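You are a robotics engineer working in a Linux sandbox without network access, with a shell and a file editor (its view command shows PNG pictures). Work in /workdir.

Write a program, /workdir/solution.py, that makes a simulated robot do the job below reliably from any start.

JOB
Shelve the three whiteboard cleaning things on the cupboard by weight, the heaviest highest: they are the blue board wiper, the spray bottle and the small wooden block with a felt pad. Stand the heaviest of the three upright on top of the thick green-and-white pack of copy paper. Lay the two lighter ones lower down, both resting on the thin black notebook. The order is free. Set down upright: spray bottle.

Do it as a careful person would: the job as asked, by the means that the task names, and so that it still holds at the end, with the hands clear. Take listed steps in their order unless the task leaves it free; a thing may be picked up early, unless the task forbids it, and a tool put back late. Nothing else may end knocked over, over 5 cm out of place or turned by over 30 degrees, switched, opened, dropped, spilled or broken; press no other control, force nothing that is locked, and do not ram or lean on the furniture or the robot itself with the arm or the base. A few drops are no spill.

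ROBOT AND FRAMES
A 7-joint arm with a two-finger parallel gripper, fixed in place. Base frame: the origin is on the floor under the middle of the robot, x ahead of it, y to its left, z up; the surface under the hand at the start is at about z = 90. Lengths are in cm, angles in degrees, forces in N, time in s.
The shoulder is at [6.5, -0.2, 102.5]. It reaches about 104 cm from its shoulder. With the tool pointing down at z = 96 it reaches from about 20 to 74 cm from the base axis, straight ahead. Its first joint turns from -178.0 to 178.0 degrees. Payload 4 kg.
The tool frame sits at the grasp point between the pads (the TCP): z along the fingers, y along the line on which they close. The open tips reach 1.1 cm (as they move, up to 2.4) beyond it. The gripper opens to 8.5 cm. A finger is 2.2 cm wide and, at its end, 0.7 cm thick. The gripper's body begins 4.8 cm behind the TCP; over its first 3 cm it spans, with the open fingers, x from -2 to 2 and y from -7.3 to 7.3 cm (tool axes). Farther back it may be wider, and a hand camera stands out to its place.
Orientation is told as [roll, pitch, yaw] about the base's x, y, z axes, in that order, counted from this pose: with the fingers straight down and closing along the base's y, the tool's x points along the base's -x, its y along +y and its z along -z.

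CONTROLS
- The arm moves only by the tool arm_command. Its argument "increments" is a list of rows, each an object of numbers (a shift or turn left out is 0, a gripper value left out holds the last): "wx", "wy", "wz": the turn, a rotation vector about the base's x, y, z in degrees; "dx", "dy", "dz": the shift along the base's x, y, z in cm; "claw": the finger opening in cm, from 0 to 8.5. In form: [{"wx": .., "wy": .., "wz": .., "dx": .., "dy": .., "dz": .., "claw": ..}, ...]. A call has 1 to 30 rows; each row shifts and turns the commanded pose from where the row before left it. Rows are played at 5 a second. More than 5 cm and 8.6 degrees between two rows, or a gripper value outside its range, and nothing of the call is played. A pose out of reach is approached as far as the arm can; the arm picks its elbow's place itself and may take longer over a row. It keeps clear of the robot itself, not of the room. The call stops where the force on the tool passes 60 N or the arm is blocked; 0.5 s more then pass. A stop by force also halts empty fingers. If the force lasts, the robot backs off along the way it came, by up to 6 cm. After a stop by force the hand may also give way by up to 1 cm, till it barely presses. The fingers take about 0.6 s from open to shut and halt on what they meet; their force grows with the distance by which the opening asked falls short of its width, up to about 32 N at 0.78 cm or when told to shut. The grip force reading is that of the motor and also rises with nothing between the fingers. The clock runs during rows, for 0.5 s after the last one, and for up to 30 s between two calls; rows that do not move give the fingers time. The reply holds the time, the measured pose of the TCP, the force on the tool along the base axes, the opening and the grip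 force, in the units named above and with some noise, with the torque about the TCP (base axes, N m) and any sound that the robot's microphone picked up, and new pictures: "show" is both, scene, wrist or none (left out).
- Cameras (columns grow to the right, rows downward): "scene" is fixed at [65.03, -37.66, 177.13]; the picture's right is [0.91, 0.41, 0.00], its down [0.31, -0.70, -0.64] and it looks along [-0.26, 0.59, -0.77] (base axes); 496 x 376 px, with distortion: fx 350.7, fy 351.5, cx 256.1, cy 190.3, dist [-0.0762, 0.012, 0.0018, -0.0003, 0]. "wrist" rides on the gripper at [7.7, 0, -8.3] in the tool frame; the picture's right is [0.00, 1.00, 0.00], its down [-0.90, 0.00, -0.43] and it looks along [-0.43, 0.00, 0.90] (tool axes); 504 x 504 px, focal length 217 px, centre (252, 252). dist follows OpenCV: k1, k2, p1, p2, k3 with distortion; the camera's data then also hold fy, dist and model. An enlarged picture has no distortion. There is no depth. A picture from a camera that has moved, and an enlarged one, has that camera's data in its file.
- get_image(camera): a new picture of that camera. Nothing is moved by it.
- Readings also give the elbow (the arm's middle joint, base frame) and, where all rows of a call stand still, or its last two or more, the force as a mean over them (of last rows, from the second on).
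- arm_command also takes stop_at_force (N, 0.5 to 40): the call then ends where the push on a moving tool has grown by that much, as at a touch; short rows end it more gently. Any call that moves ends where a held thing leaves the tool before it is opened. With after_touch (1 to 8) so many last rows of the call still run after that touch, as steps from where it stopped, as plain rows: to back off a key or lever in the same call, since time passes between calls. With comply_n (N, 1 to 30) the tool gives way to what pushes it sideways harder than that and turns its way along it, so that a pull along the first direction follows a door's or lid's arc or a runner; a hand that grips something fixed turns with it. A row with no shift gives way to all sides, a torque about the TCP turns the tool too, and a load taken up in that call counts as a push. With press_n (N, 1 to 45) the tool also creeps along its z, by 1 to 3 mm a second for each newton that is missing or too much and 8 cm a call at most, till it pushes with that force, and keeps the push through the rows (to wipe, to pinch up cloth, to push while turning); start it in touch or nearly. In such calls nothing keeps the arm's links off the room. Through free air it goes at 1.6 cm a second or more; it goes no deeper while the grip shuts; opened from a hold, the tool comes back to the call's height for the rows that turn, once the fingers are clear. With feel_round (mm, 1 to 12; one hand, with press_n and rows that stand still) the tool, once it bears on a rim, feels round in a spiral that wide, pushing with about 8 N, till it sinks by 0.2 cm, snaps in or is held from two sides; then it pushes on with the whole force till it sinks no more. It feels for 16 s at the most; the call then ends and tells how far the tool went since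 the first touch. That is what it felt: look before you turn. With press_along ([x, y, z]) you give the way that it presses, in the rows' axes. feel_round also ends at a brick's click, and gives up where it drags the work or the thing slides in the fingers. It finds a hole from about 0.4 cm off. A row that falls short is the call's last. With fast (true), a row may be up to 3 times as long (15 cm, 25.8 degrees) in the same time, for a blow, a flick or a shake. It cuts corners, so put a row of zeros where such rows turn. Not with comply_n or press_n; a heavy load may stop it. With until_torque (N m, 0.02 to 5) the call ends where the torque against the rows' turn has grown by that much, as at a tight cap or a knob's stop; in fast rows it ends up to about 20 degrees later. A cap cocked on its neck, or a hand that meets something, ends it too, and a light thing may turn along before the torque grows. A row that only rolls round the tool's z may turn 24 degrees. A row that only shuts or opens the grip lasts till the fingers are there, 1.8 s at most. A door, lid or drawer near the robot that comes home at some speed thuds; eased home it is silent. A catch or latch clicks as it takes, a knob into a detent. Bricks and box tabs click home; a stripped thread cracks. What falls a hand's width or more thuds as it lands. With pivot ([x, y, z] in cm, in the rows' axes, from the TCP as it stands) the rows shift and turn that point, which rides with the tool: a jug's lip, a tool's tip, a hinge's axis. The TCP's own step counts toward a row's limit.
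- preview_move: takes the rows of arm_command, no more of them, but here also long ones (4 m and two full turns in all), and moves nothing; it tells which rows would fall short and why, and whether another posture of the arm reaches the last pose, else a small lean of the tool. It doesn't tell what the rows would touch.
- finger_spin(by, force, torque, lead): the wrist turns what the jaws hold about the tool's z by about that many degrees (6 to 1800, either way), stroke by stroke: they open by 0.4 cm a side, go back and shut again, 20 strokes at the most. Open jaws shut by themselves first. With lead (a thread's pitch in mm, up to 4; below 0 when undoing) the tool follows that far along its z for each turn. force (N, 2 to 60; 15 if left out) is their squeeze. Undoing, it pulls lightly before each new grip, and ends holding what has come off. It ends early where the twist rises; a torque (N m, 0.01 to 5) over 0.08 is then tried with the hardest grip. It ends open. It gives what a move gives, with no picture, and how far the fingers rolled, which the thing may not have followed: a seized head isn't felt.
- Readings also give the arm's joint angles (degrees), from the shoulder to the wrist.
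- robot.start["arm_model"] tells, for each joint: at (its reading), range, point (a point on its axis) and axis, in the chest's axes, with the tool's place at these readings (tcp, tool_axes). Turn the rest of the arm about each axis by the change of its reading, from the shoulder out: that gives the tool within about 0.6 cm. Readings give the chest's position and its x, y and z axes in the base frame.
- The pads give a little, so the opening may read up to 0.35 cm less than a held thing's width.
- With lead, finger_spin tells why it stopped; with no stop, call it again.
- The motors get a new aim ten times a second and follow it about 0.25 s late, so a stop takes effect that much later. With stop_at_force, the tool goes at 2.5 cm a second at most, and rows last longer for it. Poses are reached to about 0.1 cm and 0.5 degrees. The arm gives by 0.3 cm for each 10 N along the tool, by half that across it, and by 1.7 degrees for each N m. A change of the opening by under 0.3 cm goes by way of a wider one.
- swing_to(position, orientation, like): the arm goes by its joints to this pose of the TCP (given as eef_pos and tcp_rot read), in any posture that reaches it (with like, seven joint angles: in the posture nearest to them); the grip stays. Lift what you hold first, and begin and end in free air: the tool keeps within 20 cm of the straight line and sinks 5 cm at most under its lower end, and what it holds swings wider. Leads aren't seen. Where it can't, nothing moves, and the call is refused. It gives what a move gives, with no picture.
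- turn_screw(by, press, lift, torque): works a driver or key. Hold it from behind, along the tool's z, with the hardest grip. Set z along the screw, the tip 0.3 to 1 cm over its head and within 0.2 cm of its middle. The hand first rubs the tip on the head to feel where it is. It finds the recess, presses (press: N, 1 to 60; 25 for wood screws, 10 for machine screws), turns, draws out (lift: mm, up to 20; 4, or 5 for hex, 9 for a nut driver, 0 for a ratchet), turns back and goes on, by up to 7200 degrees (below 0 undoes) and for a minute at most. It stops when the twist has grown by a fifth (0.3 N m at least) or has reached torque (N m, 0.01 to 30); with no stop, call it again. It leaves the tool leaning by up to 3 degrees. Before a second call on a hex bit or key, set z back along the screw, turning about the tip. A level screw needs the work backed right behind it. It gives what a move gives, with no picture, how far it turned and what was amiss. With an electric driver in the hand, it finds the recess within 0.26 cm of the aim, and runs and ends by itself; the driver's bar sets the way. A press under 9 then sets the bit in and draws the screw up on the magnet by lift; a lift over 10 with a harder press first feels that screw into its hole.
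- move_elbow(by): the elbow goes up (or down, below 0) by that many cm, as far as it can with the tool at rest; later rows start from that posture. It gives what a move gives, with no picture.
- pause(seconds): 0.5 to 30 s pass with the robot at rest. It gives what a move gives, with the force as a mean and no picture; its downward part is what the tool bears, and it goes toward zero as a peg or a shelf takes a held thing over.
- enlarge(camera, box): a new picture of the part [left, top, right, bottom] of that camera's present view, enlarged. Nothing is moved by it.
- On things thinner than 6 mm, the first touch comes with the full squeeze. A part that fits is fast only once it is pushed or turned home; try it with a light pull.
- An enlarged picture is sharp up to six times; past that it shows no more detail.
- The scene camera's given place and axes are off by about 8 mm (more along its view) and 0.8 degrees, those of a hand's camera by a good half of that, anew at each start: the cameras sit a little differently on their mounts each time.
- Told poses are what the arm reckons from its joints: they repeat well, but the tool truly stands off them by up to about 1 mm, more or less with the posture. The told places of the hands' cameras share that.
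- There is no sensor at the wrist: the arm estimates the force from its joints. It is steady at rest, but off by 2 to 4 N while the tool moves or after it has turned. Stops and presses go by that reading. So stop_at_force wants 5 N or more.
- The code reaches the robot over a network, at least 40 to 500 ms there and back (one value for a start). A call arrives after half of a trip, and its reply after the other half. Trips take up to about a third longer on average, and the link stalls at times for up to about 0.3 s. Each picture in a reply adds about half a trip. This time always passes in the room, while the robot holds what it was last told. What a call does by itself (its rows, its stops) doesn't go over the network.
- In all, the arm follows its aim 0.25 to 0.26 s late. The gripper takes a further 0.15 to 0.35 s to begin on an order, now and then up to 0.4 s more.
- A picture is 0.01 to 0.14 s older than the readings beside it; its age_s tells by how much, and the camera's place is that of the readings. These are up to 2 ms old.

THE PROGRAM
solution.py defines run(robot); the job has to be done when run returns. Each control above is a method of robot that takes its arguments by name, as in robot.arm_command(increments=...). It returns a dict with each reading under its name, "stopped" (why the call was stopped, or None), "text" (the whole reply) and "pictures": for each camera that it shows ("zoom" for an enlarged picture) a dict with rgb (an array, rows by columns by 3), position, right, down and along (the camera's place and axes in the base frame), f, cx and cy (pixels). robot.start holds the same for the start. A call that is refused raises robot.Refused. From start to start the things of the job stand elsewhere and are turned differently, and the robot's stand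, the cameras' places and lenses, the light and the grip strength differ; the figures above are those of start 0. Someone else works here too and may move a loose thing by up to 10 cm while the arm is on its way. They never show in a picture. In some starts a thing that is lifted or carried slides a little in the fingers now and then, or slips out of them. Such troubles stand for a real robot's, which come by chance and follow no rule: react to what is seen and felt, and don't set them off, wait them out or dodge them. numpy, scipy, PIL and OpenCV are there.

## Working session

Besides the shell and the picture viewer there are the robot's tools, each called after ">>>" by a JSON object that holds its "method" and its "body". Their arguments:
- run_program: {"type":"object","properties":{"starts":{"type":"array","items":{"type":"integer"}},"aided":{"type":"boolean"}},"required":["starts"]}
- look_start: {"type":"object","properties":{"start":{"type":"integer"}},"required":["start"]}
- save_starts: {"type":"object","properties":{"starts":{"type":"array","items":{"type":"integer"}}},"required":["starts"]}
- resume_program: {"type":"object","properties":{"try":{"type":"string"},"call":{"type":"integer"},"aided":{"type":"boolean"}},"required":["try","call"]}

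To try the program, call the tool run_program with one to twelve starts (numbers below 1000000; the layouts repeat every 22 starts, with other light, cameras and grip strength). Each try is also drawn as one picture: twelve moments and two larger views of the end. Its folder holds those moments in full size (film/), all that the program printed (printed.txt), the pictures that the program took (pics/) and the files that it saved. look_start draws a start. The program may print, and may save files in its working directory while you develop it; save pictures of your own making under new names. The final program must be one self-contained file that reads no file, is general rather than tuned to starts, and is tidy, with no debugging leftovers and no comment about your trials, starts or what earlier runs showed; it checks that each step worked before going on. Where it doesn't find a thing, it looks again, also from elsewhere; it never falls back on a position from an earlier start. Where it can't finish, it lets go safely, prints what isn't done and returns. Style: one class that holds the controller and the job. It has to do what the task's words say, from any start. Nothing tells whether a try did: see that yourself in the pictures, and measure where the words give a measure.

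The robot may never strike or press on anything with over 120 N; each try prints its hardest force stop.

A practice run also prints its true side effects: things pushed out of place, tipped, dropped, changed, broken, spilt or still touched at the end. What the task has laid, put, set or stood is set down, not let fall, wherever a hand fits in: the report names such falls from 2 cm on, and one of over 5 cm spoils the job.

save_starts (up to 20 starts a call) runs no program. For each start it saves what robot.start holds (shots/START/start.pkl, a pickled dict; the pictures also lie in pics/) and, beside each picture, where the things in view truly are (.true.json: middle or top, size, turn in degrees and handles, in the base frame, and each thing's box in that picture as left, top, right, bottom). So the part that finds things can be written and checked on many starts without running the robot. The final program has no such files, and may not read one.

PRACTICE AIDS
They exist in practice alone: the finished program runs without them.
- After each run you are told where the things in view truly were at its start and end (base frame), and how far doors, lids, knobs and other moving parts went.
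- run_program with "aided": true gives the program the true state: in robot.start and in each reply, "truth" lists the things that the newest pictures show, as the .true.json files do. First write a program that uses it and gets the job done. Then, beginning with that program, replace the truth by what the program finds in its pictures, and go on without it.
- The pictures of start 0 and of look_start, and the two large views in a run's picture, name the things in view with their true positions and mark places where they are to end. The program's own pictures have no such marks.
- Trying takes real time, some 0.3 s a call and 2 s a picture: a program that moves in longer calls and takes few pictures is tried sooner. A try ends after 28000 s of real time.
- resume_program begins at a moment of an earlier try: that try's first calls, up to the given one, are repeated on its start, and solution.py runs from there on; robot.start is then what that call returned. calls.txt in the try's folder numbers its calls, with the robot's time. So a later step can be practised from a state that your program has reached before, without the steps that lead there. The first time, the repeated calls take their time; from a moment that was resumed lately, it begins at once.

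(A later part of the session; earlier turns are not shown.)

```bash
cd /workdir; wc -l src/*.py; cat src/p4_job.py
```

```text
  356 src/p1_geometry.py
  331 src/p2_vision.py
  281 src/p3_plan.py
  438 src/p4_job.py
 1406 total
# ----------------------------------------------------------------------------------------- the job

HOP, OVERRUN, HIGH = 25.0, 2.5, TOP + 32
TOUCH = 6.0
TRIES = 10


class Setback(Exception):
    """A step did not work out and has to be planned anew."""


class Shelver:
    """Drives the arm, keeps track of the things on the cupboard and shelves them."""

    def __init__(self, robot):
        self.robot = robot
        self.reading = robot.start
        self.aim = self.tool
        self.load = None
        self.wood = self.mount = self.cupboard = None
        self.places = {}
        self.lost = set(MODELS)
        self.sightings = {name: [] for name in MODELS}
        self.handled, self.stowed = set(), set()
        self.surveys = 0
        self.regripping = False

    # ---- moving

    @property
    def tool(self):
        return make_place(self.reading["eef_pos"], euler("xyz", self.reading["tcp_rot"]) * [-1, 1, -1])

    @property
    def pose(self):
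        return tool_pose(self.aim)

    @property
    def opening(self):
        return float(np.clip(round(self.reading["grip_width"], 1), 0, OPEN))

    def play(self, poses, **guard):
        """Moves through poses, one to a row, and tells whether it got to the last; a touch ends it earlier."""
        rows = []
        for place in tool_place(poses):
            turn = Rotation.from_matrix(place[:3, :3] @ self.aim[:3, :3].T).as_rotvec(degrees=True)
            shift = place[:3, 3] - self.aim[:3, 3]
            rows.append(dict(zip(("dx", "dy", "dz", "wx", "wy", "wz"), map(float, (*shift, *turn)))))
            self.aim = place
        self.reading = self.robot.arm_command(increments=rows, **guard)
        stopped, miss = self.reading["stopped"] or "", self.tool - self.aim
        arrived = not stopped and length(miss[:3, 3]) < 0.7 and np.abs(miss[:3, :3]).max() < 0.05
        if not arrived:
            self.aim = self.tool
        if self.load and ("left the tool" in stopped or self.opening < 1):
            name = self.load.name
            self.lose(name)
            raise Setback(f"the {name} slipped out of the fingers")
        if not arrived and "as much as was asked" not in stopped and "left the tool" not in stopped:
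            raise Setback(stopped or "the arm fell short of its aim")
        return arrived

    def move(self, goal, pace):
        """Goes straight to a pose, starting and ending gently, at most pace cm to a row."""
        while True:
            step = goal - self.pose
            rows = max(1.6 * length(step[:3]) / pace, 1.6 * np.abs(step[3:]).sum() / min(8, 4 * pace), 2)
            calls = np.ceil(rows / 30)
            eased = (1 - np.cos(np.linspace(0, np.pi, int(np.ceil(rows / calls)) + 1)[1:])) / 2
            if self.play(self.pose + np.outer(eased / calls, step)) and calls == 1:
                return

    def feel_toward(self, goal, pace):
        """Creeps toward a pose and tells whether it met something; a touch counts if it recurs at the same spot."""
        touched = None
        while True:
            rows = int(np.clip(np.ceil(strides([self.pose, goal])[0] / pace), 2, 30))
            if self.play(np.linspace(self.pose, goal, rows + 1)[1:], stop_at_force=TOUCH):
                return False
            if touched is not None and length(self.pose[:3] - touched) < 0.3:
                return True
            touched = self.pose[:3]

    def set_fingers(self, opening):
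        self.reading = self.robot.arm_command(increments=[{"claw": float(opening)}, {}])

    def travel(self, goal, watched=()):
        """Follows a planned route to a pose, looking about on the way; False if a watched thing has moved."""
        while True:
            route = plan_route(self.pose, goal, self.opening, self.load, self.obstacles(), self.cupboard)
            if route is None:
                raise Setback("no clear route was found")
            hops = [np.linspace(start, end, int(stride / HOP) + 2)[1:]
                    for start, end, stride in zip(route, route[1:], strides(route))]
            for pose in np.vstack(hops):
                self.move(pose, 1.5 if self.load else 4.0)
                moved = self.look()
                if moved:
                    break
            if moved & set(watched):
                return False
            if np.allclose(pose, goal):
                return True

    def withdraw(self):
        """Draws the hand back along its fingers, as far as there is room, and looks at what it leaves."""
        poses = np.array([backed_off(self.pose, by) for by in np.linspace(0, STAND_OFF, 11)])
        places, obstacles = tool_place(poses), self.obstacles()
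        gaps, room = clearance(places, hand_balls(self.opening), obstacles), reach(places[None], obstacles)
        clear = np.cumprod((gaps > min(gaps[0], 1) - 0.9) & (room > min(room[0], 0) - 2) & (poses[:, 2] < HIGH + 6))
        if clear.sum() > 1:
            self.move(poses[clear.sum() - 1], 1.5)
        self.look()

    def rise(self):
        """Raises the hand well above the things, turning the arm away from the robot's mast if it is near."""
        outward = self.pose[:3] - SHOULDER
        high = lookout(min(heading(outward), 55), length(outward[:2]), max(HIGH, self.pose[2]) - TOP)
        self.move(np.append(high[:3], self.pose[3:]), 3.0)

    def swing(self, pose):
        """Goes by the joints to a pose in free air, ending with the elbow up."""
        place = tool_place(pose)
        angles = Rotation.from_matrix(place[:3, :3] * [-1, 1, -1]).as_euler("xyz", degrees=True)
        try:
            self.reading = self.robot.swing_to(position=pose[:3].tolist(), orientation=angles.tolist(),
                                               like=posture(place)[0].tolist())
            self.aim = self.tool
        except self.robot.Refused:
            self.move(pose, 4.0)

    def unwind(self):
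        """While near upright, the upper arm can spin toward the end of its range; it is turned back in free air."""
        if abs(self.reading["joint angles"][2]) > 60:
            high = lookout(np.clip(heading(self.pose[:3] - SHOULDER), -70, 70))
            if not self.succeeds(self.travel, high):
                self.succeeds(self.move, self.pose + max(HIGH - self.pose[2], 0) * UP, 3.0)
            if self.pose[2] > HIGH - 2:
                self.swing(high)

    # ---- seeing

    def last_seen(self, *left_out):
        return {name: place for name, place in self.places.items() if name not in left_out}

    def known(self, *left_out):
        return self.last_seen(*self.lost, *left_out)

    def obstacles(self, *left_out):
        """The robot's body, the wall and each thing where it was last seen, without the load."""
        wall = placed(self.cupboard.place, [box((-150, self.cupboard.half[1], 0), (150, 60, 150))])
        return ROBOT_BODY + wall + solids(self.last_seen(self.load and self.load.name, *left_out))

    def surroundings(self, name):
        """The obstacles round a thing, and the boxes that it rests on."""
        body = placed(self.places[name], MODELS[name].parts)[-1].place[None, :3, 3]
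        under = {other: place for other, place in self.known(name).items()
                 if TOP < support(body, {other: place})[0] < body[0, 2]}
        return self.obstacles(name, *under), [self.cupboard] + solids(under)

    def lose(self, name):
        """Notes that a thing is no longer where it was thought to be; a load is presumed to have dropped."""
        if self.load and name == self.load.name:
            place = self.tool @ self.load.seat
            place[2, 3] += support(place[None, :3, 3], self.known(name))[0] - ground(name, place)
            self.places[name], self.load = place, None
        self.lost.add(name)
        self.sightings[name] = []

    def snapshot(self):
        return self.robot.get_image(camera="wrist")["pictures"]["wrist"], self.tool, self.opening

    def look(self):
        """Takes a picture, follows the things in it and returns the names of those that have moved."""
        view = make_view(*self.snapshot(), self.wood, self.mount)
        discount_room(view, self.cupboard)
        if self.load and self.load.name == BOTTLE:
            self.load = self.load._replace(seat=swung_seat(self.tool, self.load.seat, view))
        held = {self.load.name: self.tool @ self.load.seat} if self.load else {}
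        self.places.update(held)
        view.evidence[:, silhouette(view, map(corners, solids(held)), 8)] = 0
        moved = {name for name in self.known(*held)
                 if not self.confirm(name, screened(view, solids(self.last_seen(name))))}
        for name in moved:
            self.lose(name)
        for name in self.lost:
            self.sightings[name] = self.sightings[name][-4:] + [view]
        for name in filter((moved - self.stowed).__contains__, MODELS):
            self.find_nearby(name)
        return moved

    def confirm(self, name, view):
        """Improves a thing's place with a new view; False if the view shows that it isn't there any more."""
        model, place, views = MODELS[name], self.places[name], self.sightings[name][-4:] + [view]
        before = agreement(model, place, [view])
        if before.seen < IN_VIEW:
            return True
        fitted = refine(model, place, [view])
        after = agreement(model, fitted, [view])
        self.trace("confirm", name, before, after, moved_by(name, place, fitted), len(views) > 1 and sameness(model, place, views[-2:]))  # DEV
        gain = (after.mean - before.mean) * min(before.seen, after.seen)
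        amiss = after.mean < ABSENT or (gain > 0.2 and moved_by(name, place, fitted) > 1.5)
        if amiss and (len(views) < 2 or sameness(model, place, views[-2:]) < SAME):
            return False
        self.sightings[name] = views
        self.places[name] = refine(model, place, [view for view in views if agreement(model, place, [view]).mean > 0])
        return True

    def find(self, name, rests, region):
        self.sightings[name] = [screened(view, solids(self.known())) for view in self.sightings[name]]
        place = locate(name, rests, region, self.sightings[name], self.known())
        self.trace("find", name, place)  # DEV
        if place is not None:
            self.places[name] = place
            self.lost.discard(name)

    def find_nearby(self, name):
        """Searches for a thing that has been shifted a little."""
        place = self.places[name]
        self.find(name, [rest_of(name, place)], Box(make_place(place[:3, 3]), np.full(3, 13.0), 0.0))

    def find_lost(self):
        """Searches the whole cupboard. A thing that has been handled, or is long missing, may have fallen over."""
        for name in filter(self.lost.__contains__, MODELS):
            rests = MODELS[name].rests
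            self.find(name, rests if name in self.handled or self.surveys > 2 else rests[:1], self.cupboard)

    def find_room(self, shots, mount):
        """Finds the cupboard and its colour in the snapshots, and returns them as views."""
        self.wood = wood_colour([shot[0] for shot in shots])
        views = [make_view(*shot, self.wood, mount) for shot in shots]
        self.cupboard = find_cupboard(views)
        if self.cupboard is None:
            raise Setback("the cupboard was not seen")
        return views

    def lookouts(self):
        """Three poses that overlook the cupboard, the nearer end first; they differ from survey to survey."""
        shift, *stance = [(0, 44, 36, 15), (-8, 48, 38, 24), (5, 41, 35, 8)][self.surveys % 3]
        spots = apply(self.cupboard.place, np.outer([-0.55, 0, 0.55], [self.cupboard.half[0], 0, 0]))
        poses = [lookout(azimuth, *stance) for azimuth in np.clip(heading(spots - SHOULDER) + shift, -76, 76)]
        return min(poses, poses[::-1], key=lambda order: length(order[0][:2] - self.pose[:2]))

    def get_bearings(self):
        """Overlooks the cupboard, calibrates the hand camera on it and finds the things."""
        shots = [self.snapshot()]
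        self.succeeds(self.rise)
        self.swing(lookout(np.clip(heading(self.pose[:3] - SHOULDER), -35, 35)))
        shots.append(self.snapshot())
        self.find_room(shots, np.eye(4))
        for pose in self.lookouts():
            self.move(pose, 4.0)
            shots.append(self.snapshot())
        views = self.find_room(shots, np.eye(4))
        mount = fit_mount(grain_matches([shot[0] for shot in shots], views, self.cupboard))
        views = self.find_room(shots, mount)
        for view in views:
            discount_room(view, self.cupboard)
        self.mount, self.sightings = mount, {name: views for name in MODELS}
        self.find_lost()

    def survey(self):
        """Looks the whole cupboard over again, from other places than the last time."""
        self.surveys += 1
        for pose in self.lookouts():
            self.travel(pose)
            self.unwind()
            if self.opening < OPEN - 0.5:
                self.set_fingers(OPEN)
        self.find_lost()

    # ---- shelving

    def shelved(self, name):
        """Whether a thing has been set down and the pictures show it right way up and wholly on its shelf."""
        shelf = SHELF[name]
        if name not in self.stowed or {name, shelf} & self.lost:
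            return False
        place = self.places[name]
        return inset(place, name, shelf, self.places[shelf]) > 0 and upright(place)

    def choose_release(self, load, start):
        """How to set a load on its shelf, leaving room for what is still to come there; None if it can't be."""
        shelf = SHELF[load.name]
        waiting = [name for name in SHELF if name != load.name and SHELF[name] == shelf and not self.shelved(name)]
        spots = shelf_spots(load.name, load.rest, self.places[shelf], bool(waiting))
        floor = [self.cupboard] + solids({shelf: self.places[shelf]})
        return best_release(load, *spots, self.obstacles(load.name, shelf), floor, start)

    def choose_grip(self, name):
        """The grip that is best for taking a thing and for setting it down again."""
        place, best, best_score = self.places[name], None, -np.inf
        for grip in varied(rank_grips(name, place, *self.surroundings(name)), 25):
            if grip.score <= best_score:
                break
            load = hold(name, place, grip.pose, grip.width)
            release = self.choose_release(load, grip.pose)
            score = grip.score + (release.score if release else -5)
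            if name == BOTTLE and not upright(place):
                score += righting(load, grip.pose, *self.surroundings(name))[1]
            if score > best_score:
                best, best_score = grip, score
        if best is None:
            self.lose(name)
            raise Setback(f"no grip on the {name} was found")
        return best

    def reach_for(self, name, grip):
        """Brings the open fingers round a thing, steering by pictures."""
        in_thing = np.linalg.inv(self.places[name]) @ tool_place(grip.pose)
        self.set_fingers(min(grip.opening, self.opening))
        if not self.travel(backed_off(grip.pose, STAND_OFF), [name]):
            raise Setback(f"the {name} is no longer where it was")
        self.set_fingers(grip.opening)
        for left in np.linspace(STAND_OFF, 0, 5)[1:]:
            pose = tool_pose(self.places[name] @ in_thing)
            if clearance(way_in(pose), hand_balls(grip.opening), self.surroundings(name)[0]).min() < -0.2:
                raise Setback(f"the way to the {name} is not clear")
            if self.feel_toward(backed_off(pose, left), 0.5):
                raise Setback(f"the hand touched something on its way to the {name}")
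            if name in self.look():
                raise Setback(f"the {name} is no longer where it was")

    def pick_up(self, name):
        """Takes a thing, checks by the fingers' width that they hold it, and lifts it."""
        grip = self.choose_grip(name)
        self.trace("grip", name, grip)  # DEV
        self.handled.add(name)
        self.reach_for(name, grip)
        self.set_fingers(0)
        self.stowed.discard(name)
        if abs(self.opening - grip.width) > 0.8:
            self.set_fingers(grip.opening)
            self.lose(name)
            raise Setback(f"the fingers did not close on the {name} as expected")
        self.load = hold(name, self.places[name], self.pose, grip.width)
        if name == BOTTLE and not upright(self.places[name]):
            for pose in righting(self.load, self.pose, *self.surroundings(name))[0][1:]:
                self.move(pose, 1.5)
        self.move(self.pose + LIFT * UP, 0.8)
        self.look()

    def set_down(self, release):
        """Lowers the load till it bears on something, lets go and draws back."""
        load, name = self.load, self.load.name
        if not self.feel_toward(release.pose - OVERRUN * UP, 0.25):
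            self.move(release.pose + LIFT * UP, 1.0)
            raise Setback(f"nothing was felt under the {name}")
        self.places[name], self.sightings[name], self.load = tool_place(release.pose) @ load.seat, [], None
        self.stowed.add(name)
        self.set_fingers(release.opening)
        if by_the_neck(load):
            # The fingers have room to open wide only below the trigger.
            self.feel_toward(release.pose - 2 / 3 * DUCK * UP, 0.25)
            self.set_fingers(OPEN)
            self.feel_toward(release.pose - DUCK * UP, 0.25)
        self.withdraw()

    def put_away(self, aside=False):
        """Carries the load to its shelf, or else to a free part of the cupboard top, and sets it down there."""
        name = self.load.name
        for _ in range(TRIES):
            seat = self.load.seat
            release = None if aside or SHELF[name] in self.lost else self.choose_release(self.load, self.pose)
            if release is None:
                spots = free_spots(self.tool @ seat, self.load.rest, self.cupboard, self.obstacles())
                release = best_release(self.load, *spots, self.obstacles(), [self.cupboard], self.pose)
            self.trace("release", name, release)  # DEV
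            if release and self.travel(release.pose + LIFT * UP, MODELS) and moved_by(name, seat, self.load.seat) < 1.5:
                self.set_down(release)
                return
        raise Setback(f"no spot for the {name} was found")

    def shelve(self, name):
        """One try at getting a thing onto its shelf."""
        self.unwind()
        if {name, SHELF[name]} & self.lost:
            self.survey()
        missing = {name, SHELF[name]} & self.lost
        if missing:
            raise Setback(f"not seen: {', '.join(sorted(missing))}")
        if not self.shelved(name):
            self.pick_up(name)
            # A half-turned slab needs a second grip, and the bottle is carried more safely by its head.
            self.regripping = (by_the_neck(self.load) or not upright(self.load.rest)) and not self.regripping
            self.put_away(aside=self.regripping)

    def let_go(self):
        """Lowers the load straight down till it bears on whatever is below, and opens the fingers."""
        below = ground(self.load.name, self.tool @ self.load.seat) - TOP
        try:
            self.feel_toward(self.pose - (below + OVERRUN) * UP, 0.25)
        finally:
            self.lose(self.load.name)
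            self.set_fingers(min(self.opening + 2, OPEN))

    def succeeds(self, step, *arguments):
        try:
            step(*arguments)
            return True
        except (Setback, self.robot.Refused) as setback:
            print(f"Setback: {setback}")
            return False

    def attempt(self, step, *arguments):
        """Carries out a step; after a setback, it frees the hand and gets it clear."""
        if self.succeeds(step, *arguments) or self.mount is None:
            return
        if self.load and self.succeeds(self.put_away, True):
            return
        if self.load:
            self.succeeds(self.let_go)
        self.succeeds(self.withdraw)

    def work(self):
        for _ in range(3):
            if self.mount is None:
                self.attempt(self.get_bearings)
        tries = dict.fromkeys(SHELF, 0 if self.mount is not None else TRIES)

        def due():
            return [name for name in SHELF if tries[name] < TRIES and not self.shelved(name)]

        if due() and self.lost:
            self.attempt(self.survey)
        while due():
            name = min(due(), key=lambda name: tries[name] // 4)
            tries[name] += 1
            self.attempt(self.shelve, name)
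            if not due():
                self.attempt(self.survey)
        for name in SHELF:
            print(f"The {name} is on the {SHELF[name]}." if self.shelved(name)
                  else f"Not done: the {name} is not known to be on the {SHELF[name]}.")


def run(robot):
    Shelver(robot).work()
```

```bash
cd /workdir; cat src/p3_plan.py; cat src/p1_geometry.py
```

```text
# ---------------------------------------------------------------------------------------- planning

STAND_OFF, LIFT, DUCK, ROOMY = 10.0, 3.5, 2.1, 3.0
HEAD, NECK = 2.4, 2.7
SLANT = 45
UP = np.array([0, 0, 1.0, 0, 0, 0])

Grip = namedtuple("Grip", "pose opening width score")
Load = namedtuple("Load", "name seat rest width opening")


def backed_off(poses, by):
    """The poses drawn back along their fingers."""
    poses = np.array(poses, float)
    poses[..., :3] -= by * tool_place(poses)[..., :3, 2]
    return poses


def way_in(poses):
    """Tool places on the straight way in to each pose, and on the lift above it."""
    steps = [backed_off(poses, by) for by in (0, 1.5, 3, 5, 7.5, STAND_OFF)]
    return tool_place(steps + [poses + LIFT / 2 * UP, poses + LIFT * UP])


def reach(places, obstacles):
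    """Per column of places, the least room in the joints; negative where the forearm comes near something."""
    joints, elbows = posture(places)
    return np.minimum(joint_room(joints), 10 * (forearm_clearance(places, elbows, obstacles) - 1.5)).min(0)


def next_rest(name, place, poses):
    """The number of the best rest that each grip can bring a slab to: reversing a slant turns it by a quarter."""
    before, after = (tool_place(poses * [1, 1, 1, 1, 0, way]) for way in (1, -1))
    now, turned = rest_number(name, place), rest_number(name, after @ np.linalg.inv(before) @ place)
    return np.where(np.abs(poses[..., 5]) > SLANT - 5, np.minimum(now, turned), now)


def hold(name, place, pose, width):
    """A thing as it sits in the shut fingers, which turn flat sides square to their pads."""
    if name != BOTTLE:
        seat = np.linalg.inv(tool_place(pose * [1, 1, 1, 1, 0, 1])) @ place
        return Load(name, seat, MODELS[name].rests[next_rest(name, place, pose)], width, min(width + 2, OPEN))
    if width == HEAD:
        place = place @ level_place((0, 0, 0), wrap(2 * (pose[3] - heading(place[:3, 0]))) / 2)
    return Load(name, np.linalg.inv(tool_place(pose)) @ place, np.eye(4), width, width + (4 if width == HEAD else 1.8))


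def by_the_neck(load):
    return load.name == BOTTLE and load.width == NECK


def slab_grips(name, place):
    """Ways to take a box from above: poses, the width between the fingers, and how much each is liked."""
    hull = placed(place, [MODELS[name].hull])[0]
    vertical = np.abs(hull.place[2, :3]).argmax()
    for across, along in permutations(set(range(3)) - {vertical}):
        width, spare = 2 * hull.half[across], max(hull.half[along] - 1.7, 0)
        if width > OPEN - 1:
            continue
        tilts = [0, -10, 10, -20, 20, -30, 30, SLANT] + [-SLANT] * (not upright(place))
        shift, raised, flip, roll, tilt = grid(np.linspace(-spare, spare, 7 if spare > 1 else 3), [0, 0.7, 1.3],
                                               [0, 180], range(-15, 16, 5), tilts).T
        poses = np.column_stack([hull.place[:3, 3] + np.outer(shift, hull.place[:3, along]),
                                 heading(hull.place[:3, along]) + flip, roll, tilt])
        poses = backed_off(poses, np.where(np.abs(tilt) == SLANT, tip_reach(width) - 0.1, 1.0)[:, None])
        balls = hand_balls(width)
        tips = (apply(tool_place(poses), balls[:, :3])[..., 2] - balls[:, 3]).min(1)
        poses[:, 2] += np.maximum(ground(name, place) - tips, -0.8) + 0.4 + raised
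        liking = -0.09 * np.abs(roll) - 0.012 * np.abs(tilt - 5) - 0.1 * shift ** 2 - 2 * raised - (tilt == -SLANT)
        liking += 5 * (next_rest(name, place, poses) < rest_number(name, place))
        yield tool_pose(tool_place(poses)), width, liking


def bottle_grips(place, obstacles):
    """Ways to take the bottle, by the flats of its head or by the neck under its collar, never by the trigger.

    Steep grips are liked best, since out of them a slipping bottle drops onto its foot. The fingers may meet
    the head askew if the bottle has room to turn. At the neck, the trigger should point away from the hand.
    """
    if upright(place):
        yaw, tilt = grid([0, 180], range(-25, 71, 5)).T
        height = np.maximum(18.8 + 2.35 * np.cos(np.radians(tilt)) + 1.1 * np.sin(np.radians(np.abs(tilt))), 20.9)
        for skew in range(-45, 46, 15):
            turning = place @ level_place((0, 0, 0), np.linspace(0, skew, 5))
            gaps = clearance(turning, fill_with_balls(MODELS[BOTTLE].parts), obstacles)
            if gaps.min() > min(gaps[0] - 0.1, 0.5):
                head = np.column_stack([0 * yaw, 0 * yaw, height, yaw + skew, 0 * yaw, tilt])
                yield tool_pose(place @ tool_place(head)), HEAD, -0.025 * np.abs(tilt) - 0.035 * abs(skew)
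        yaw, tilt = grid(range(-90, 91, 10), [70, 80, 90]).T
    else:
        yaw, tilt = grid(range(-180, 180, 10), [60, 70, 80, 90, 100, 115, -60, -75, -90, -105]).T
    neck = np.column_stack([0 * yaw, 0 * yaw, 16.1 - 1.1 / np.abs(np.sin(np.radians(tilt))), yaw, 0 * yaw, tilt])
    away = tool_place(neck)[:, 0, 2]
    neck, liking = neck[away > -0.4], np.minimum(away[away > -0.4], 0.7) - 3.8
    for shallower in (0.4, 1.0, 1.4, 1.7):
        yield tool_pose(place @ tool_place(backed_off(neck, shallower))), NECK, liking - shallower ** 3 / 3


def rank_grips(name, place, obstacles, floor):
    """The grips on a thing that the arm reaches with the hand clear of all else, best first."""
    parts, plays, grips = placed(place, MODELS[name].parts), np.array([0.55, 0.8, 1.1, 1.6, 2.4, 3]), []
    for poses, width, liking in bottle_grips(place, obstacles) if name == BOTTLE else slab_grips(name, place):
        room = reach(way_in(poses), obstacles)
        some = (room > 0) & (np.abs(poses[:, 4]) < 50)
        way, openings = way_in(poses)[:, some], np.minimum(width + 2 * plays, OPEN)
        around = np.array([clearance(way, hand_balls(opening), obstacles).min(0) for opening in openings])
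        own = np.array([clearance(way[:6], hand_balls(opening), parts).min(0) for opening in openings])
        if name == BOTTLE and width == NECK:
            own = np.minimum(own, 2 * clearance(way[0], hand_balls(width), parts[2:4]))
        scores = (2 * np.sqrt(np.clip(around, 0, ROOMY)) + 1.5 * np.sqrt(np.clip(own, 0, 1.6)) + 0.01 * plays[:, None]
                  + np.minimum(room[some], 15) / 15 + liking[some])
        scores[(around < 0.2) | (own < 0.35) | (clearance(way[0], hand_balls(width), floor) < 0.3)] = -np.inf
        grips += [Grip(pose, openings[best], width, score)
                  for pose, best, score in zip(poses[some], scores.argmax(0), scores.max(0)) if score > -np.inf]
    return sorted(grips, key=lambda grip: -grip.score)


def righting(load, pose, obstacles, floor):
    """Poses that raise a fallen bottle about the edge of its foot, as far as there is room, and their score."""
    place = tool_place(pose) @ load.seat
    lean, hinge = np.arccos(place[2, 2]), np.cross(place[:3, 2], [0, 0, 1])
    around = np.linspace(0, 2 * np.pi, 25)
    rim = np.column_stack([3.8 * np.cos(around), 2.3 * np.sin(around), 0 * around])
    edge = min(apply(place, rim), key=lambda point: point[2])
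    shares, body, options = np.linspace(0, 1, 20), fill_with_balls(MODELS[BOTTLE].parts), []
    for twist in range(-90, 91, 30):
        turns = Rotation.from_rotvec(np.outer(shares * lean, hinge / length(hinge))).as_matrix()
        places = level_place(edge, twist * shares ** 2) @ make_place(axes=turns) @ make_place(-edge) @ place
        places[:, 2, 3] += edge[2] + 0.7 * shares - apply(places, rim)[..., 2].min(1)
        tools = places @ np.linalg.inv(load.seat)
        poses, room = tool_pose(tools), reach(tools[None], obstacles + floor)
        hand, own = clearance(tools, hand_balls(load.width), obstacles + floor), clearance(places, body, obstacles)
        smooth = np.append(True, strides(poses) < 8)
        count = max(np.cumprod(smooth & (room > 0) & (hand > min(hand[0] - 0.1, 1))
                               & (own > min(own[0] - 0.3, 0.5))).sum(), 1)
        score = -3 * np.sin(min(lean * (1 - shares[count - 1]), np.pi / 2)) - 0.005 * abs(twist)
        options.append((poses[:count], score))
    return max(options, key=lambda option: option[1])


def varied(grips, count):
    """The first few grips that each differ clearly from those before."""
    chosen = []
    for grip in grips:
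        if len(chosen) < count and all(strides([grip.pose, other.pose])[0] > 2 for other in chosen):
            chosen.append(grip)
    return chosen


def inset(places, name, shelf, shelf_place):
    """How far inside the shelf's edges a thing lies at each of the places."""
    foot = corners(MODELS[name].parts[-1])
    local = apply(np.linalg.inv(shelf_place) @ places, foot)[..., :2]
    return (MODELS[shelf].hull.half[:2] - np.abs(local)).min((-1, -2))


def shelf_spots(name, rest, shelf_place, leave_room):
    """Places for a thing on its shelf, and how much each is liked."""
    shelf = SHELF[name]
    half = MODELS[shelf].hull.half
    if name == BOTTLE:
        spots = grid(np.arange(-10, 11, 2.5), np.arange(-6, 7, 2), [2 * half[2]], range(0, 360, 15))
    else:
        spots = grid(np.arange(-6, 6.5, 1), np.arange(-4, 4.5, 1), [2 * half[2]], range(0, 360, 15))
    places = shelf_place @ level_place(spots[:, :3], spots[:, 3]) @ rest
    inside = inset(places, name, shelf, shelf_place)
    if name == BOTTLE:
        liking = 0.4 * np.minimum(inside - 5, 0) - 0.05 * length(spots[:, :2])
    else:
        liking = 1.2 * np.minimum(inside - 2, 0) + 0.1 * np.minimum(inside - 4, 0)
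    if leave_room:
        along = apply(np.linalg.inv(shelf_place) @ places, corners(MODELS[name].hull))[..., 0]
        liking += 0.6 * np.minimum(np.maximum(along.min(1), -along.max(1)) - 2.3, 0)
    usable = inside > (2 if name == BOTTLE else 0.5)
    return places[usable], liking[usable]


def free_spots(near, rest, cupboard, obstacles):
    """Places for a thing on the cupboard top, and how much each is liked: near, and with room for the hand above."""
    spots = grid(*(np.arange(8 - half, half - 8, 3) for half in cupboard.half[:2]), [TOP / 2], range(0, 360, 30))
    places = cupboard.place @ level_place(spots[:, :3], spots[:, 3]) @ rest
    room = clearance(make_place(places[:, :3, 3]), np.array([[0, 0, 22, 10]]), obstacles)
    return places, 0.3 * np.minimum(room, 0) - 0.1 * length(places[:, :3, 3] - near[:3, 3])


def best_release(load, spots, liking, obstacles, floor, start):
    """The best pose and opening for setting the load down at one of the spots, or None; scores are at most 0."""
    poses = tool_pose(spots @ np.linalg.inv(load.seat))
    room = reach(way_in(poses)[[0, 5, 7]], obstacles)
    twist = poses[:, 3] - heading(poses[:, :3] - SHOULDER) - start[3] + heading(start[:3] - SHOULDER)
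    scores = liking + np.minimum(room - 15, 0) / 12 - 0.003 * np.abs(twist)
    order = [index for index in np.argsort(-scores) if room[index] > 0]
    best = None
    for first in range(0, len(order), 80):
        some = order[first:first + 80]
        if best and best.score >= scores[some[0]]:
            break
        own = clearance(spots[some], fill_with_balls(MODELS[load.name].parts), obstacles)
        around = clearance(way_in(poses[some]), hand_balls(load.opening), obstacles).min(0)
        gap = np.minimum(own, around)
        if by_the_neck(load):
            ducked = way_in(poses[some] - DUCK * UP)
            gap = np.minimum(gap, clearance(ducked, hand_balls(OPEN), obstacles + floor).min(0))
        total = np.where(gap > 0.5, scores[some] + 0.6 * np.minimum(gap - ROOMY, 0), -np.inf)
        if total.max() > (best.score if best else -np.inf):
            best = Grip(poses[some][total.argmax()], load.opening, load.width, total.max())
    return best


def lookout(azimuth, radius=44, height=36, tilt=15):
    """A pose high over the cupboard from which the hand camera looks down on it."""
    x, y, _ = SHOULDER + radius * level_place((0, 0, 0), azimuth)[:3, 0]
    return np.array([x, y, TOP + height, azimuth, 0, tilt])


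def strides(poses):
    """The lengths of the steps between poses, with turning counted as travel of the hand."""
    steps = np.diff(poses, axis=-2)
    return np.hypot(length(steps[..., :3]), 0.15 * length(steps[..., 3:]))


def plan_route(start, goal, opening, load, obstacles, cupboard):
    """Waypoints from start to goal that keep the hand and its load clear and in reach, or None.

    A load is kept low and over the cupboard, and is taken round tall things rather than over them.
    It is given more room than the bare hand, as it may slide down in the fingers.
    """
    balls = hand_balls(opening)
    if load:
        balls = np.vstack([balls, fill_with_balls(placed(load.seat, MODELS[load.name].parts))])
    tall = [part._replace(half=part.half + [0, 0, 99]) for part in obstacles if part.half[2] > 4]
    everything = obstacles + [cupboard]
    end_gaps = clearance(tool_place([start, goal]), balls, everything)
    least_room = min(reach(tool_place([[start], [goal]]), obstacles)[0] - 1, 0)

    def judge(routes, samples):
        """The cost of each route, and whether it may be driven."""
        legs = np.linspace(routes[:, :-1], routes[:, 1:], samples, endpoint=False, axis=2)
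        poses = np.concatenate([legs.reshape(len(routes), -1, 6), routes[:, -1:]], axis=1)
        steps, places = strides(poses), tool_place(poses[:, 1:])
        gone = np.cumsum(steps, axis=1)
        gaps = clearance(places, balls, everything)
        wanted, needed = (np.minimum(np.minimum(end_gaps[0] + rate * gone, end_gaps[1] + rate * (gone[:, -1:] - gone)),
                                     most) for rate, most in ((0.4, ROOMY), (0.05, 2.6 if load else 1.5)))
        room = reach(places[None], obstacles)
        wound = (np.abs(np.diff(posture(places)[0], axis=1)) > 120).any((1, 2))
        toll = 1 + 3 * np.maximum(wanted - gaps, 0) + 60 * np.maximum(needed - gaps, 0)
        toll += 0.1 * np.maximum(8 - room, 0) + 6 * np.maximum(least_room + 1 - room, 0)
        if load:
            points = apply(places, corners(placed(load.seat, [MODELS[load.name].hull])[0]))
            middle, fall = points.mean(-2), points[..., 2].min(-1) - TOP
            edge = distance(middle, cupboard._replace(half=cupboard.half + [0, 0, 99]))
            over = np.min([distance(middle, part) for part in tall], axis=0)
            toll += 0.08 * fall ** 2 + 1.5 * np.maximum(edge + 8, 0) + 2 * np.maximum(7 - over, 0)
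        fit = (gaps > needed - 0.25).all(1) & (room > least_room).all(1) & ~wound
        return (toll * steps).sum(1) + 1e4 * wound, fit, (wanted - gaps).max(1)

    direct = np.array([start, goal])
    _, fit, squeeze = judge(direct[None], 80)
    if fit[0] and squeeze[0] < 0.5 and (not load or strides(direct)[0] < 15):
        return direct
    rng = np.random.default_rng()
    spread = np.outer([0, 1, 1, 1, 0], [8, 8, 6, 25, 0, 0] if load else [8, 8, 8, 25, 3, 12])
    for _ in range(3):
        routes = np.linspace(start, goal, 5) + np.zeros((6, 1, 1))
        routes[2:, 1], routes[2:, 3] = start, goal
< truncated lines 267-315 >
... rests period overhangs")
View = namedtuple("View", "place focal centre evidence depth", defaults=[None])


# ---------------------------------------------------------------------------------------- geometry

def euler(order, angles):
    """Rotation matrices for an array of Euler angles."""
    angles = np.asarray(angles, float)
    flat = Rotation.from_euler(order, angles.reshape(-1, 3), degrees=True).as_matrix()
    return flat.reshape(angles.shape[:-1] + (3, 3))


def make_place(at=(0, 0, 0), axes=np.eye(3)):
    at = np.asarray(at, float)
    place = np.zeros(np.broadcast_shapes(at.shape[:-1], axes.shape[:-2]) + (4, 4))
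    place[..., :3, :3], place[..., :3, 3], place[..., 3, 3] = axes, at, 1
    return place


def level_place(at, yaw):
    return make_place(at, euler("xyz", np.multiply.outer(yaw, [0, 0, 1])))


def apply(place, points):
    """Points (n, 3) carried by one place or by an array of places."""
    return points @ np.swapaxes(place[..., :3, :3], -1, -2) + place[..., None, :3, 3]


def wrap(angle):
    return (angle + 180) % 360 - 180


def heading(vector):
    return np.degrees(np.arctan2(vector[..., 1], vector[..., 0]))


def length(vector):
    return np.linalg.norm(vector, axis=-1)


def grid(*values):
    """All combinations of the values, one to a row."""
    return np.stack(np.meshgrid(*values, indexing="ij"), -1).reshape(-1, len(values)).astype(float)


def box(low, high, rounding=0.0):
    """A box between two corners; its upright edges may be rounded."""
    return Box(make_place(np.add(low, high) / 2), np.subtract(high, low) / 2, rounding)


def placed(place, boxes):
    return [part._replace(place=place @ part.place) for part in boxes]


def corners(part):
    return apply(part.place, grid([-1, 1], [-1, 1], [-1, 1]) * part.half)


def distance(points, part):
    """Signed distance of points from a box."""
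    place = part.place.astype(np.float32)
    local = place[:3, :3].T @ (points.reshape(-1, 3).astype(np.float32) - place[:3, 3]).T
    x, y, z = np.abs(local) - (part.half - [part.rounding, part.rounding, 0]).astype(np.float32)[:, None]

    def join(a, b):
        return np.sqrt(np.maximum(a, 0) ** 2 + np.maximum(b, 0) ** 2) + np.minimum(np.maximum(a, b), 0)

    return join(join(x, y) - part.rounding, z).reshape(points.shape[:-1])


def clearance(places, balls, boxes):
    """For each place, the least gap between its balls (x, y, z, radius) and the boxes."""
    flat, gaps = np.float32(places).reshape(-1, 4, 4), []
    for some in np.array_split(flat, len(flat) // 400 + 1):
        centres = apply(some, np.float32(balls[:, :3]))
        gaps.append((reduce(np.minimum, (distance(centres, part) for part in boxes)) - balls[:, 3]).min(-1))
    return np.concatenate(gaps).reshape(places.shape[:-2])


def fill_with_balls(boxes):
    balls = []
    for part in boxes:
        radius = min(part.half.min(), 1.3)
        spans = [np.linspace(radius - h, h - radius, int(np.ceil(h / radius - 0.2))) for h in part.half]
        balls += [np.append(centre, radius) for centre in apply(part.place, grid(*spans))]
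    return np.array(balls)


def first_hit(eye, rays, boxes, margin):
    """After how many of its lengths each ray from the eye comes within a margin of one of the boxes."""
    nearest = np.full(len(rays), np.inf, np.float32)
    for part in boxes:
        start = (eye - part.place[:3, 3]) @ part.place[:3, :3]
        faces = np.float32([-part.half - margin - start, part.half + margin - start])
        a, b = faces[..., None] / np.float32(part.place[:3, :3].T @ rays.T + 1e-9)
        enter, leave = np.minimum(a, b).max(0), np.maximum(a, b).min(0)
        nearest = np.where((0 < enter) & (enter < np.minimum(leave, nearest)), enter, nearest)
    return nearest


# --------------------------------------------------------------------------------------- the robot

def tool_place(poses):
    poses = np.asarray(poses, float)
    return make_place(poses[..., :3], euler("ZXY", poses[..., 3:] * [1, 1, -1]) * [1, -1, -1])


def tool_pose(places):
    """Poses of tool places, with the yaw taken within half a turn of the arm's own heading."""
    axes = (places[..., :3, :3] * [1, -1, -1]).reshape(-1, 3, 3)
    angles = Rotation.from_matrix(axes).as_euler("ZXY", degrees=True) * [1, 1, -1]
    poses = np.concatenate([places[..., :3, 3], angles.reshape(places.shape[:-2] + (3,))], -1)
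    outward = heading(poses[..., :3] - SHOULDER)
    poses[..., 3] = outward + wrap(poses[..., 3] - outward)
    return poses


def posture(places):
    """Joint angles and elbow of the arm at tool places, with the elbow straight up."""
    def angle(cosine):
        return np.degrees(np.arccos(np.clip(cosine, -1, 1)))

    def turn(a, b, axis):
        return np.degrees(np.arctan2((np.cross(a, b) * axis).sum(-1), (a * b).sum(-1)))

    fingers = places[..., :3, 2]
    wrist = places[..., :3, 3] - WRIST_TO_TCP * fingers - SHOULDER
    span = length(wrist)
    bend = 180 - angle((UPPER_ARM ** 2 + FOREARM ** 2 - span ** 2) / (2 * UPPER_ARM * FOREARM))
    bend = bend - 5 * np.maximum(span - UPPER_ARM - FOREARM, 0)
    lean = angle(wrist[..., 2] / span) - angle((UPPER_ARM ** 2 + span ** 2 - FOREARM ** 2) / (2 * UPPER_ARM * span))
    upper = euler("ZYX", np.stack([heading(wrist), lean, 0 * lean], -1))
    elbow = UPPER_ARM * upper[..., 2]
    forearm = (wrist - elbow) / length(wrist - elbow)[..., None]
    hinge = np.cross(forearm, fingers)
    joints = [heading(wrist), lean, 0 * lean, bend, turn(hinge, upper[..., 1], forearm),
              angle((forearm * fingers).sum(-1)), turn(-places[..., :3, 1], hinge, fingers)]
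    return np.stack(joints, -1), SHOULDER + elbow


EASY_JOINTS = np.array([[-120, -20, -90, 20, -150, 15, -160], [120, 110, 90, 140, 150, 113, 160]])
ROBOT_BODY = [box((0, -6, 60), (12, 6, 110), 6), box((-8, 13, 60), (-2, 19, 152), 3),
              box((-7, 10, 150), (2, 28, 160))]


def joint_room(joints):
    """Degrees left before some joint leaves the range in which the arm follows well."""
    return np.minimum(joints - EASY_JOINTS[0], EASY_JOINTS[1] - joints).min(-1)


def forearm_clearance(places, elbows, boxes):
    wrists = places[..., :3, 3] - WRIST_TO_TCP * places[..., :3, 2]
    points = np.linspace(elbows, wrists, 5)
    return np.min([distance(points, part) for part in boxes], axis=(0, 1)) - 5


def tip_reach(opening):
    """How far the fingertips stand beyond the TCP."""
    return np.interp(opening, [0, 2, 4.5, 6.5, OPEN], [2.4, 2.4, 2.15, 1.75, 1.1])


def knuckles(opening):
    """(y, z) of the lower and the upper outer joint of a finger."""
    table = [[3.5, 4.7, 5.7, 6.7], [-2.5, -2.7, -3.1, -3.8], [5.8, 6.0, 6.1, 6.1], [-7.0, -7.5, -8.1, -8.8]]
    return np.array([np.interp(opening, [2, 4.5, 6.5, OPEN], row) for row in table]).reshape(2, 2)


@lru_cache
def hand_balls(opening):
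    """Fingers, gripper body, cameras and wrist as balls in the tool frame."""
    pad, tip = opening / 2, tip_reach(opening)
    lower, upper = knuckles(opening)
    side = [(x, pad + 0.37, tip - 0.37, 0.37) for x in (-0.73, 0.73)]
    side += [(x, pad + 0.65, tip - back, 0.65) for x in (-0.47, 0.47) for back in (1.2, 2.2, 3.2)]
    side += [(x, *(lower + share * (upper - lower)), 0.8) for x in (-0.7, 0.7) for share in (0, 0.33, 0.67, 1)]
    side += [(x, pad + 0.9, tip - 4.6, 0.7) for x in (-1.25, 1.25)]
    side += [(0, 1.2, -6.8, 2.0), (0, 2.5, -9, 2.0), (8.1, 0.8, -9.9, 1.8), (2.4, 1.6, -11.2, 1.1),
             (-2.4, 1.6, -11.2, 1.1), (6.3, 1.2, -15.3, 1.4), (6.3, 3.4, -15.3, 1.4), (4.5, 3.4, -15.3, 1.4)]
    middle = [(0, 0, z, 3.9) for z in (-12.5, -15, -17.5, -20, -23)]
    middle += [(0, 0, -27, 4.8), (0, 0, -31, 5.5), (-4.1, 0, -9.4, 1.8), (-4.1, 0, -11.2, 1.8)]
    return np.vstack([side, np.array(side) * [1, -1, 1, 1], middle])


def hand_outlines(opening):
    """Corner points of the convex pieces of the hand that its camera sees."""
    pad, tip = opening / 2, tip_reach(opening)
    lower, upper = knuckles(opening)
    finger = grid([-1.1, 1.1], [pad, pad + 1.3], [tip - 4, tip])
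    joints = [(pad, tip - 4), lower + [0.8, 0.8], upper + [0.8, 1], (0.6, -7.5)]
    links = np.array([(x, *joint) for x in (-2, 2) for joint in joints])
    return [finger, finger * [1, -1, 1], links, links * [1, -1, 1], grid([-2, 2], [-3, 3], [-7.5, -4.8])]


# -------------------------------------------------------------------------------------- the things

def sheet(mesh, colour):
    """Cell centres, outward area vectors and colours of a mesh of points."""
    a, b, c, d = mesh[:-1, :-1], mesh[1:, :-1], mesh[1:, 1:], mesh[:-1, 1:]
    points = ((a + b + c + d) / 4).reshape(-1, 3)
    return Skin(points, np.cross(c - a, d - b).reshape(-1, 3) / 2, np.full(len(points), colour))


def box_sheets(part, colour, faces="+x -x +y -y +z -z"):
    """Faces of a box, sampled most finely along their edges."""
    marks = [-h * np.cos(np.linspace(0, np.pi, int(3 + 6 * np.sqrt(h)))) for h in part.half]
    sheets = []
    for sign, name in faces.split():
        axis, way = "xyz".index(name), int(sign + "1")
        u, v = np.meshgrid(marks[(axis + 1) % 3][::way], marks[(axis + 2) % 3], indexing="ij")
        mesh = np.roll(np.dstack([np.full_like(u, way * part.half[axis]), u, v]), axis, axis=2)
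        sheets.append(sheet(apply(part.place, mesh), colour))
    return sheets


def turned_sheets(profile, colour):
    """The side of an upright body with elliptic sections, given as rows of (z, x radius, y radius)."""
    profile = np.array(profile, float)
    rows = [np.linspace(a, b, int(length(b - a) / 0.8) + 1, endpoint=False) for a, b in zip(profile, profile[1:])]
    z, rx, ry = np.vstack(rows + [profile[-1]]).T
    around = np.linspace(0, 2 * np.pi, 33)[:, None]
    return [sheet(np.dstack([rx * np.cos(around), ry * np.sin(around), z + 0 * around]), colour)]


def unprinted(sheets, printed):
    """The sheets without the cells inside a box that holds a label or picture."""
    return [Skin(*(values[distance(skin.points, printed) > 0] for values in skin)) for skin in sheets]


def make_model(sheets, parts, rests=(), period=360, rounding=0.0, overhangs=()):
    """Rests are the ways a thing can lie besides on its foot; overhangs are parts that can hide the others."""
    skin = Skin(*map(np.concatenate, zip(*sheets)))
    sizes = length(skin.areas)
    picks = np.random.default_rng(0).choice(len(sizes), 160, p=sizes / sizes.sum())
    sketch = Skin(skin.points[picks], skin.areas[picks] / sizes[picks, None], skin.colours[picks])
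    points = np.vstack([corners(part) for part in parts])
    hull = box(points.min(0), points.max(0), rounding)
    return Model(skin, sketch, parts, hull, [np.eye(4), *rests], period, overhangs)


def slab(size, low=0.0):
    return box((-size[0] / 2, -size[1] / 2, low), (size[0] / 2, size[1] / 2, size[2]))


def padded_model(size, colour, felt, felt_colour):
    """A coloured block on a felt pad. It can also rest on an end, on a side or on its back."""
    sheets = box_sheets(slab(size, felt), colour, "+x -x +y -y +z") + box_sheets(slab(size), felt_colour, "-z")
    turns = euler("xyz", [(0, 90, 0), (0, -90, 0), (90, 0, 0), (-90, 0, 0), (180, 0, 0)])
    rests = [make_place((0, 0, np.abs(axes[2]) @ size / 2), axes) @ make_place((0, 0, -size[2] / 2)) for axes in turns]
    return make_model(sheets, [slab(size)], rests, 180)


def bottle_model():
    """The origin is the middle of the foot, and the nozzle points along x."""
    body = [(0, 3.7, 2.2), (0.6, 4.1, 2.6), (7.5, 4.1, 2.6), (9, 3.75, 2.45), (11, 2.8, 1.85), (13, 1.85, 1.6),
            (14.2, 1.35, 1.35), (16.5, 1.35, 1.35), (16.5, 1.65, 1.65), (18.35, 1.65, 1.65)]
    head, tail = box((-3.1, -1.22, 19.6), (4.55, 1.22, 22.5)), box((-3.9, -1.22, 18.2), (-1.9, 1.22, 21))
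    nozzle, trigger = box((4.55, -0.8, 20.7), (5.85, 0.8, 22.3)), box((3.7, -0.7, 15.6), (4.7, 0.7, 20.2))
    sheets = unprinted(turned_sheets(body, BLUE), box((-3.4, -3, 1.2), (3.4, 3, 7.3)))
    sheets += box_sheets(head, PALE, "-x +y -y +z")
    sheets += box_sheets(nozzle, BLUE, "+x +y -y +z") + box_sheets(trigger, BLUE, "+x -x +y -y")
    parts = [head, tail, nozzle, trigger, box((-1.65, -1.65, 16.5), (1.65, 1.65, 19.6), 1.65),
             box((-1.35, -1.35, 13.4), (1.35, 1.35, 16.5), 1.35), box((-2.2, -1.7, 11), (2.2, 1.7, 13.2), 1.7),
             box((-3.4, -2.3, 9), (3.4, 2.3, 11), 2.3), box((-4.1, -2.6, 0), (4.1, 2.6, 9), 2.6)]
    lying = [make_place((0, 11 * side, 2.95), euler("xyz", (94 * side, 0, 0))) for side in (1, -1)]
    leaning = [make_place((0, 8 * side, 1.9), euler("xyz", (50 * side, 0, 0))) for side in (1, -1)]
    return make_model(sheets, parts, lying + leaning, rounding=2.0, overhangs=[head, tail])


def pack_model():
    whole, band = slab((30, 21.2, 5.2)), box((-15, -10.6, 0), (15, -1.2, 5.2))
    sheets = box_sheets(whole, PALE, "+x -x +y -y") + box_sheets(band, GREEN, "+z")
    return make_model(sheets + box_sheets(box((-15, -1.2, 0), (15, 10.6, 5.2)), PALE, "+z"), [whole])


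def books_model():
    """Three books side by side, with their spines toward -y."""
    sheets = []
    for x, colour, cover in ((-3.7, BLUE, "-x"), (0, RED, ""), (3.7, GREEN, "+x")):
        sheets += box_sheets(box((x - 1.6, -8, 0), (x + 1.6, 8, 23.5)), colour, cover)
        sheets += box_sheets(box((x - 1.6, -8, 9), (x + 1.6, 8, 23.5)), colour, "-y")
        sheets += box_sheets(box((x - 1.6, -8, 0), (x + 1.6, 8, 9)), PALE, "-y")
        sheets += box_sheets(box((x - 0.7, -7.4, 0), (x + 0.7, 7.6, 23.2)), PALE, "+z +y")
    return make_model(unprinted(sheets, box((-6, -6.5, 3.3), (6, 6.5, 14.3))), [slab((10.6, 16, 23.5))])


def glue_model():
    sheets = turned_sheets([(0, 1.2, 1.2), (6.5, 1.2, 1.2)], PALE)
    sheets += turned_sheets([(6.5, 1.25, 1.25), (9.7, 1.25, 1.25), (9.7, 0.9, 0.9), (9.7, 0, 0)], TEAL)
    return make_model(sheets, [slab((2.5, 2.5, 9.7))._replace(rounding=1.25)], period=1, rounding=1.25)


def notebook_model():
    whole = slab((21, 15.2, 1.3))
    return make_model(box_sheets(whole, BLACK, "+z"), [whole], period=180)


MODELS = {PACK: pack_model(), NOTEBOOK: notebook_model(), BOOKS: books_model(), BOTTLE: bottle_model(),
          WIPER: padded_model((11.2, 5.2, 2.7), TEAL, 0.6, BLACK), GLUE: glue_model(),
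          BLOCK: padded_model((7.2, 4.7, 2.5), AMBER, 0.5, PALE)}


def upright(place):
    return place[2, 2] > 0.95


def rest_number(name, places):
    """Which of its ways of resting a thing is nearest to; the lower, the sooner it is righted."""
    return np.argmax([places[..., 2, :3] @ rest[2, :3] for rest in MODELS[name].rests], axis=0)


def rest_of(name, place):
    return MODELS[name].rests[rest_number(name, place)]


def ground(name, place):
    """The height of the surface on which a thing rests."""
    return place[2, 3] - rest_of(name, place)[2, 3]


def solids(places):
    """The boxes that make up the things at their places."""
    return [part for name, place in places.items() for part in placed(place, MODELS[name].parts)]
```

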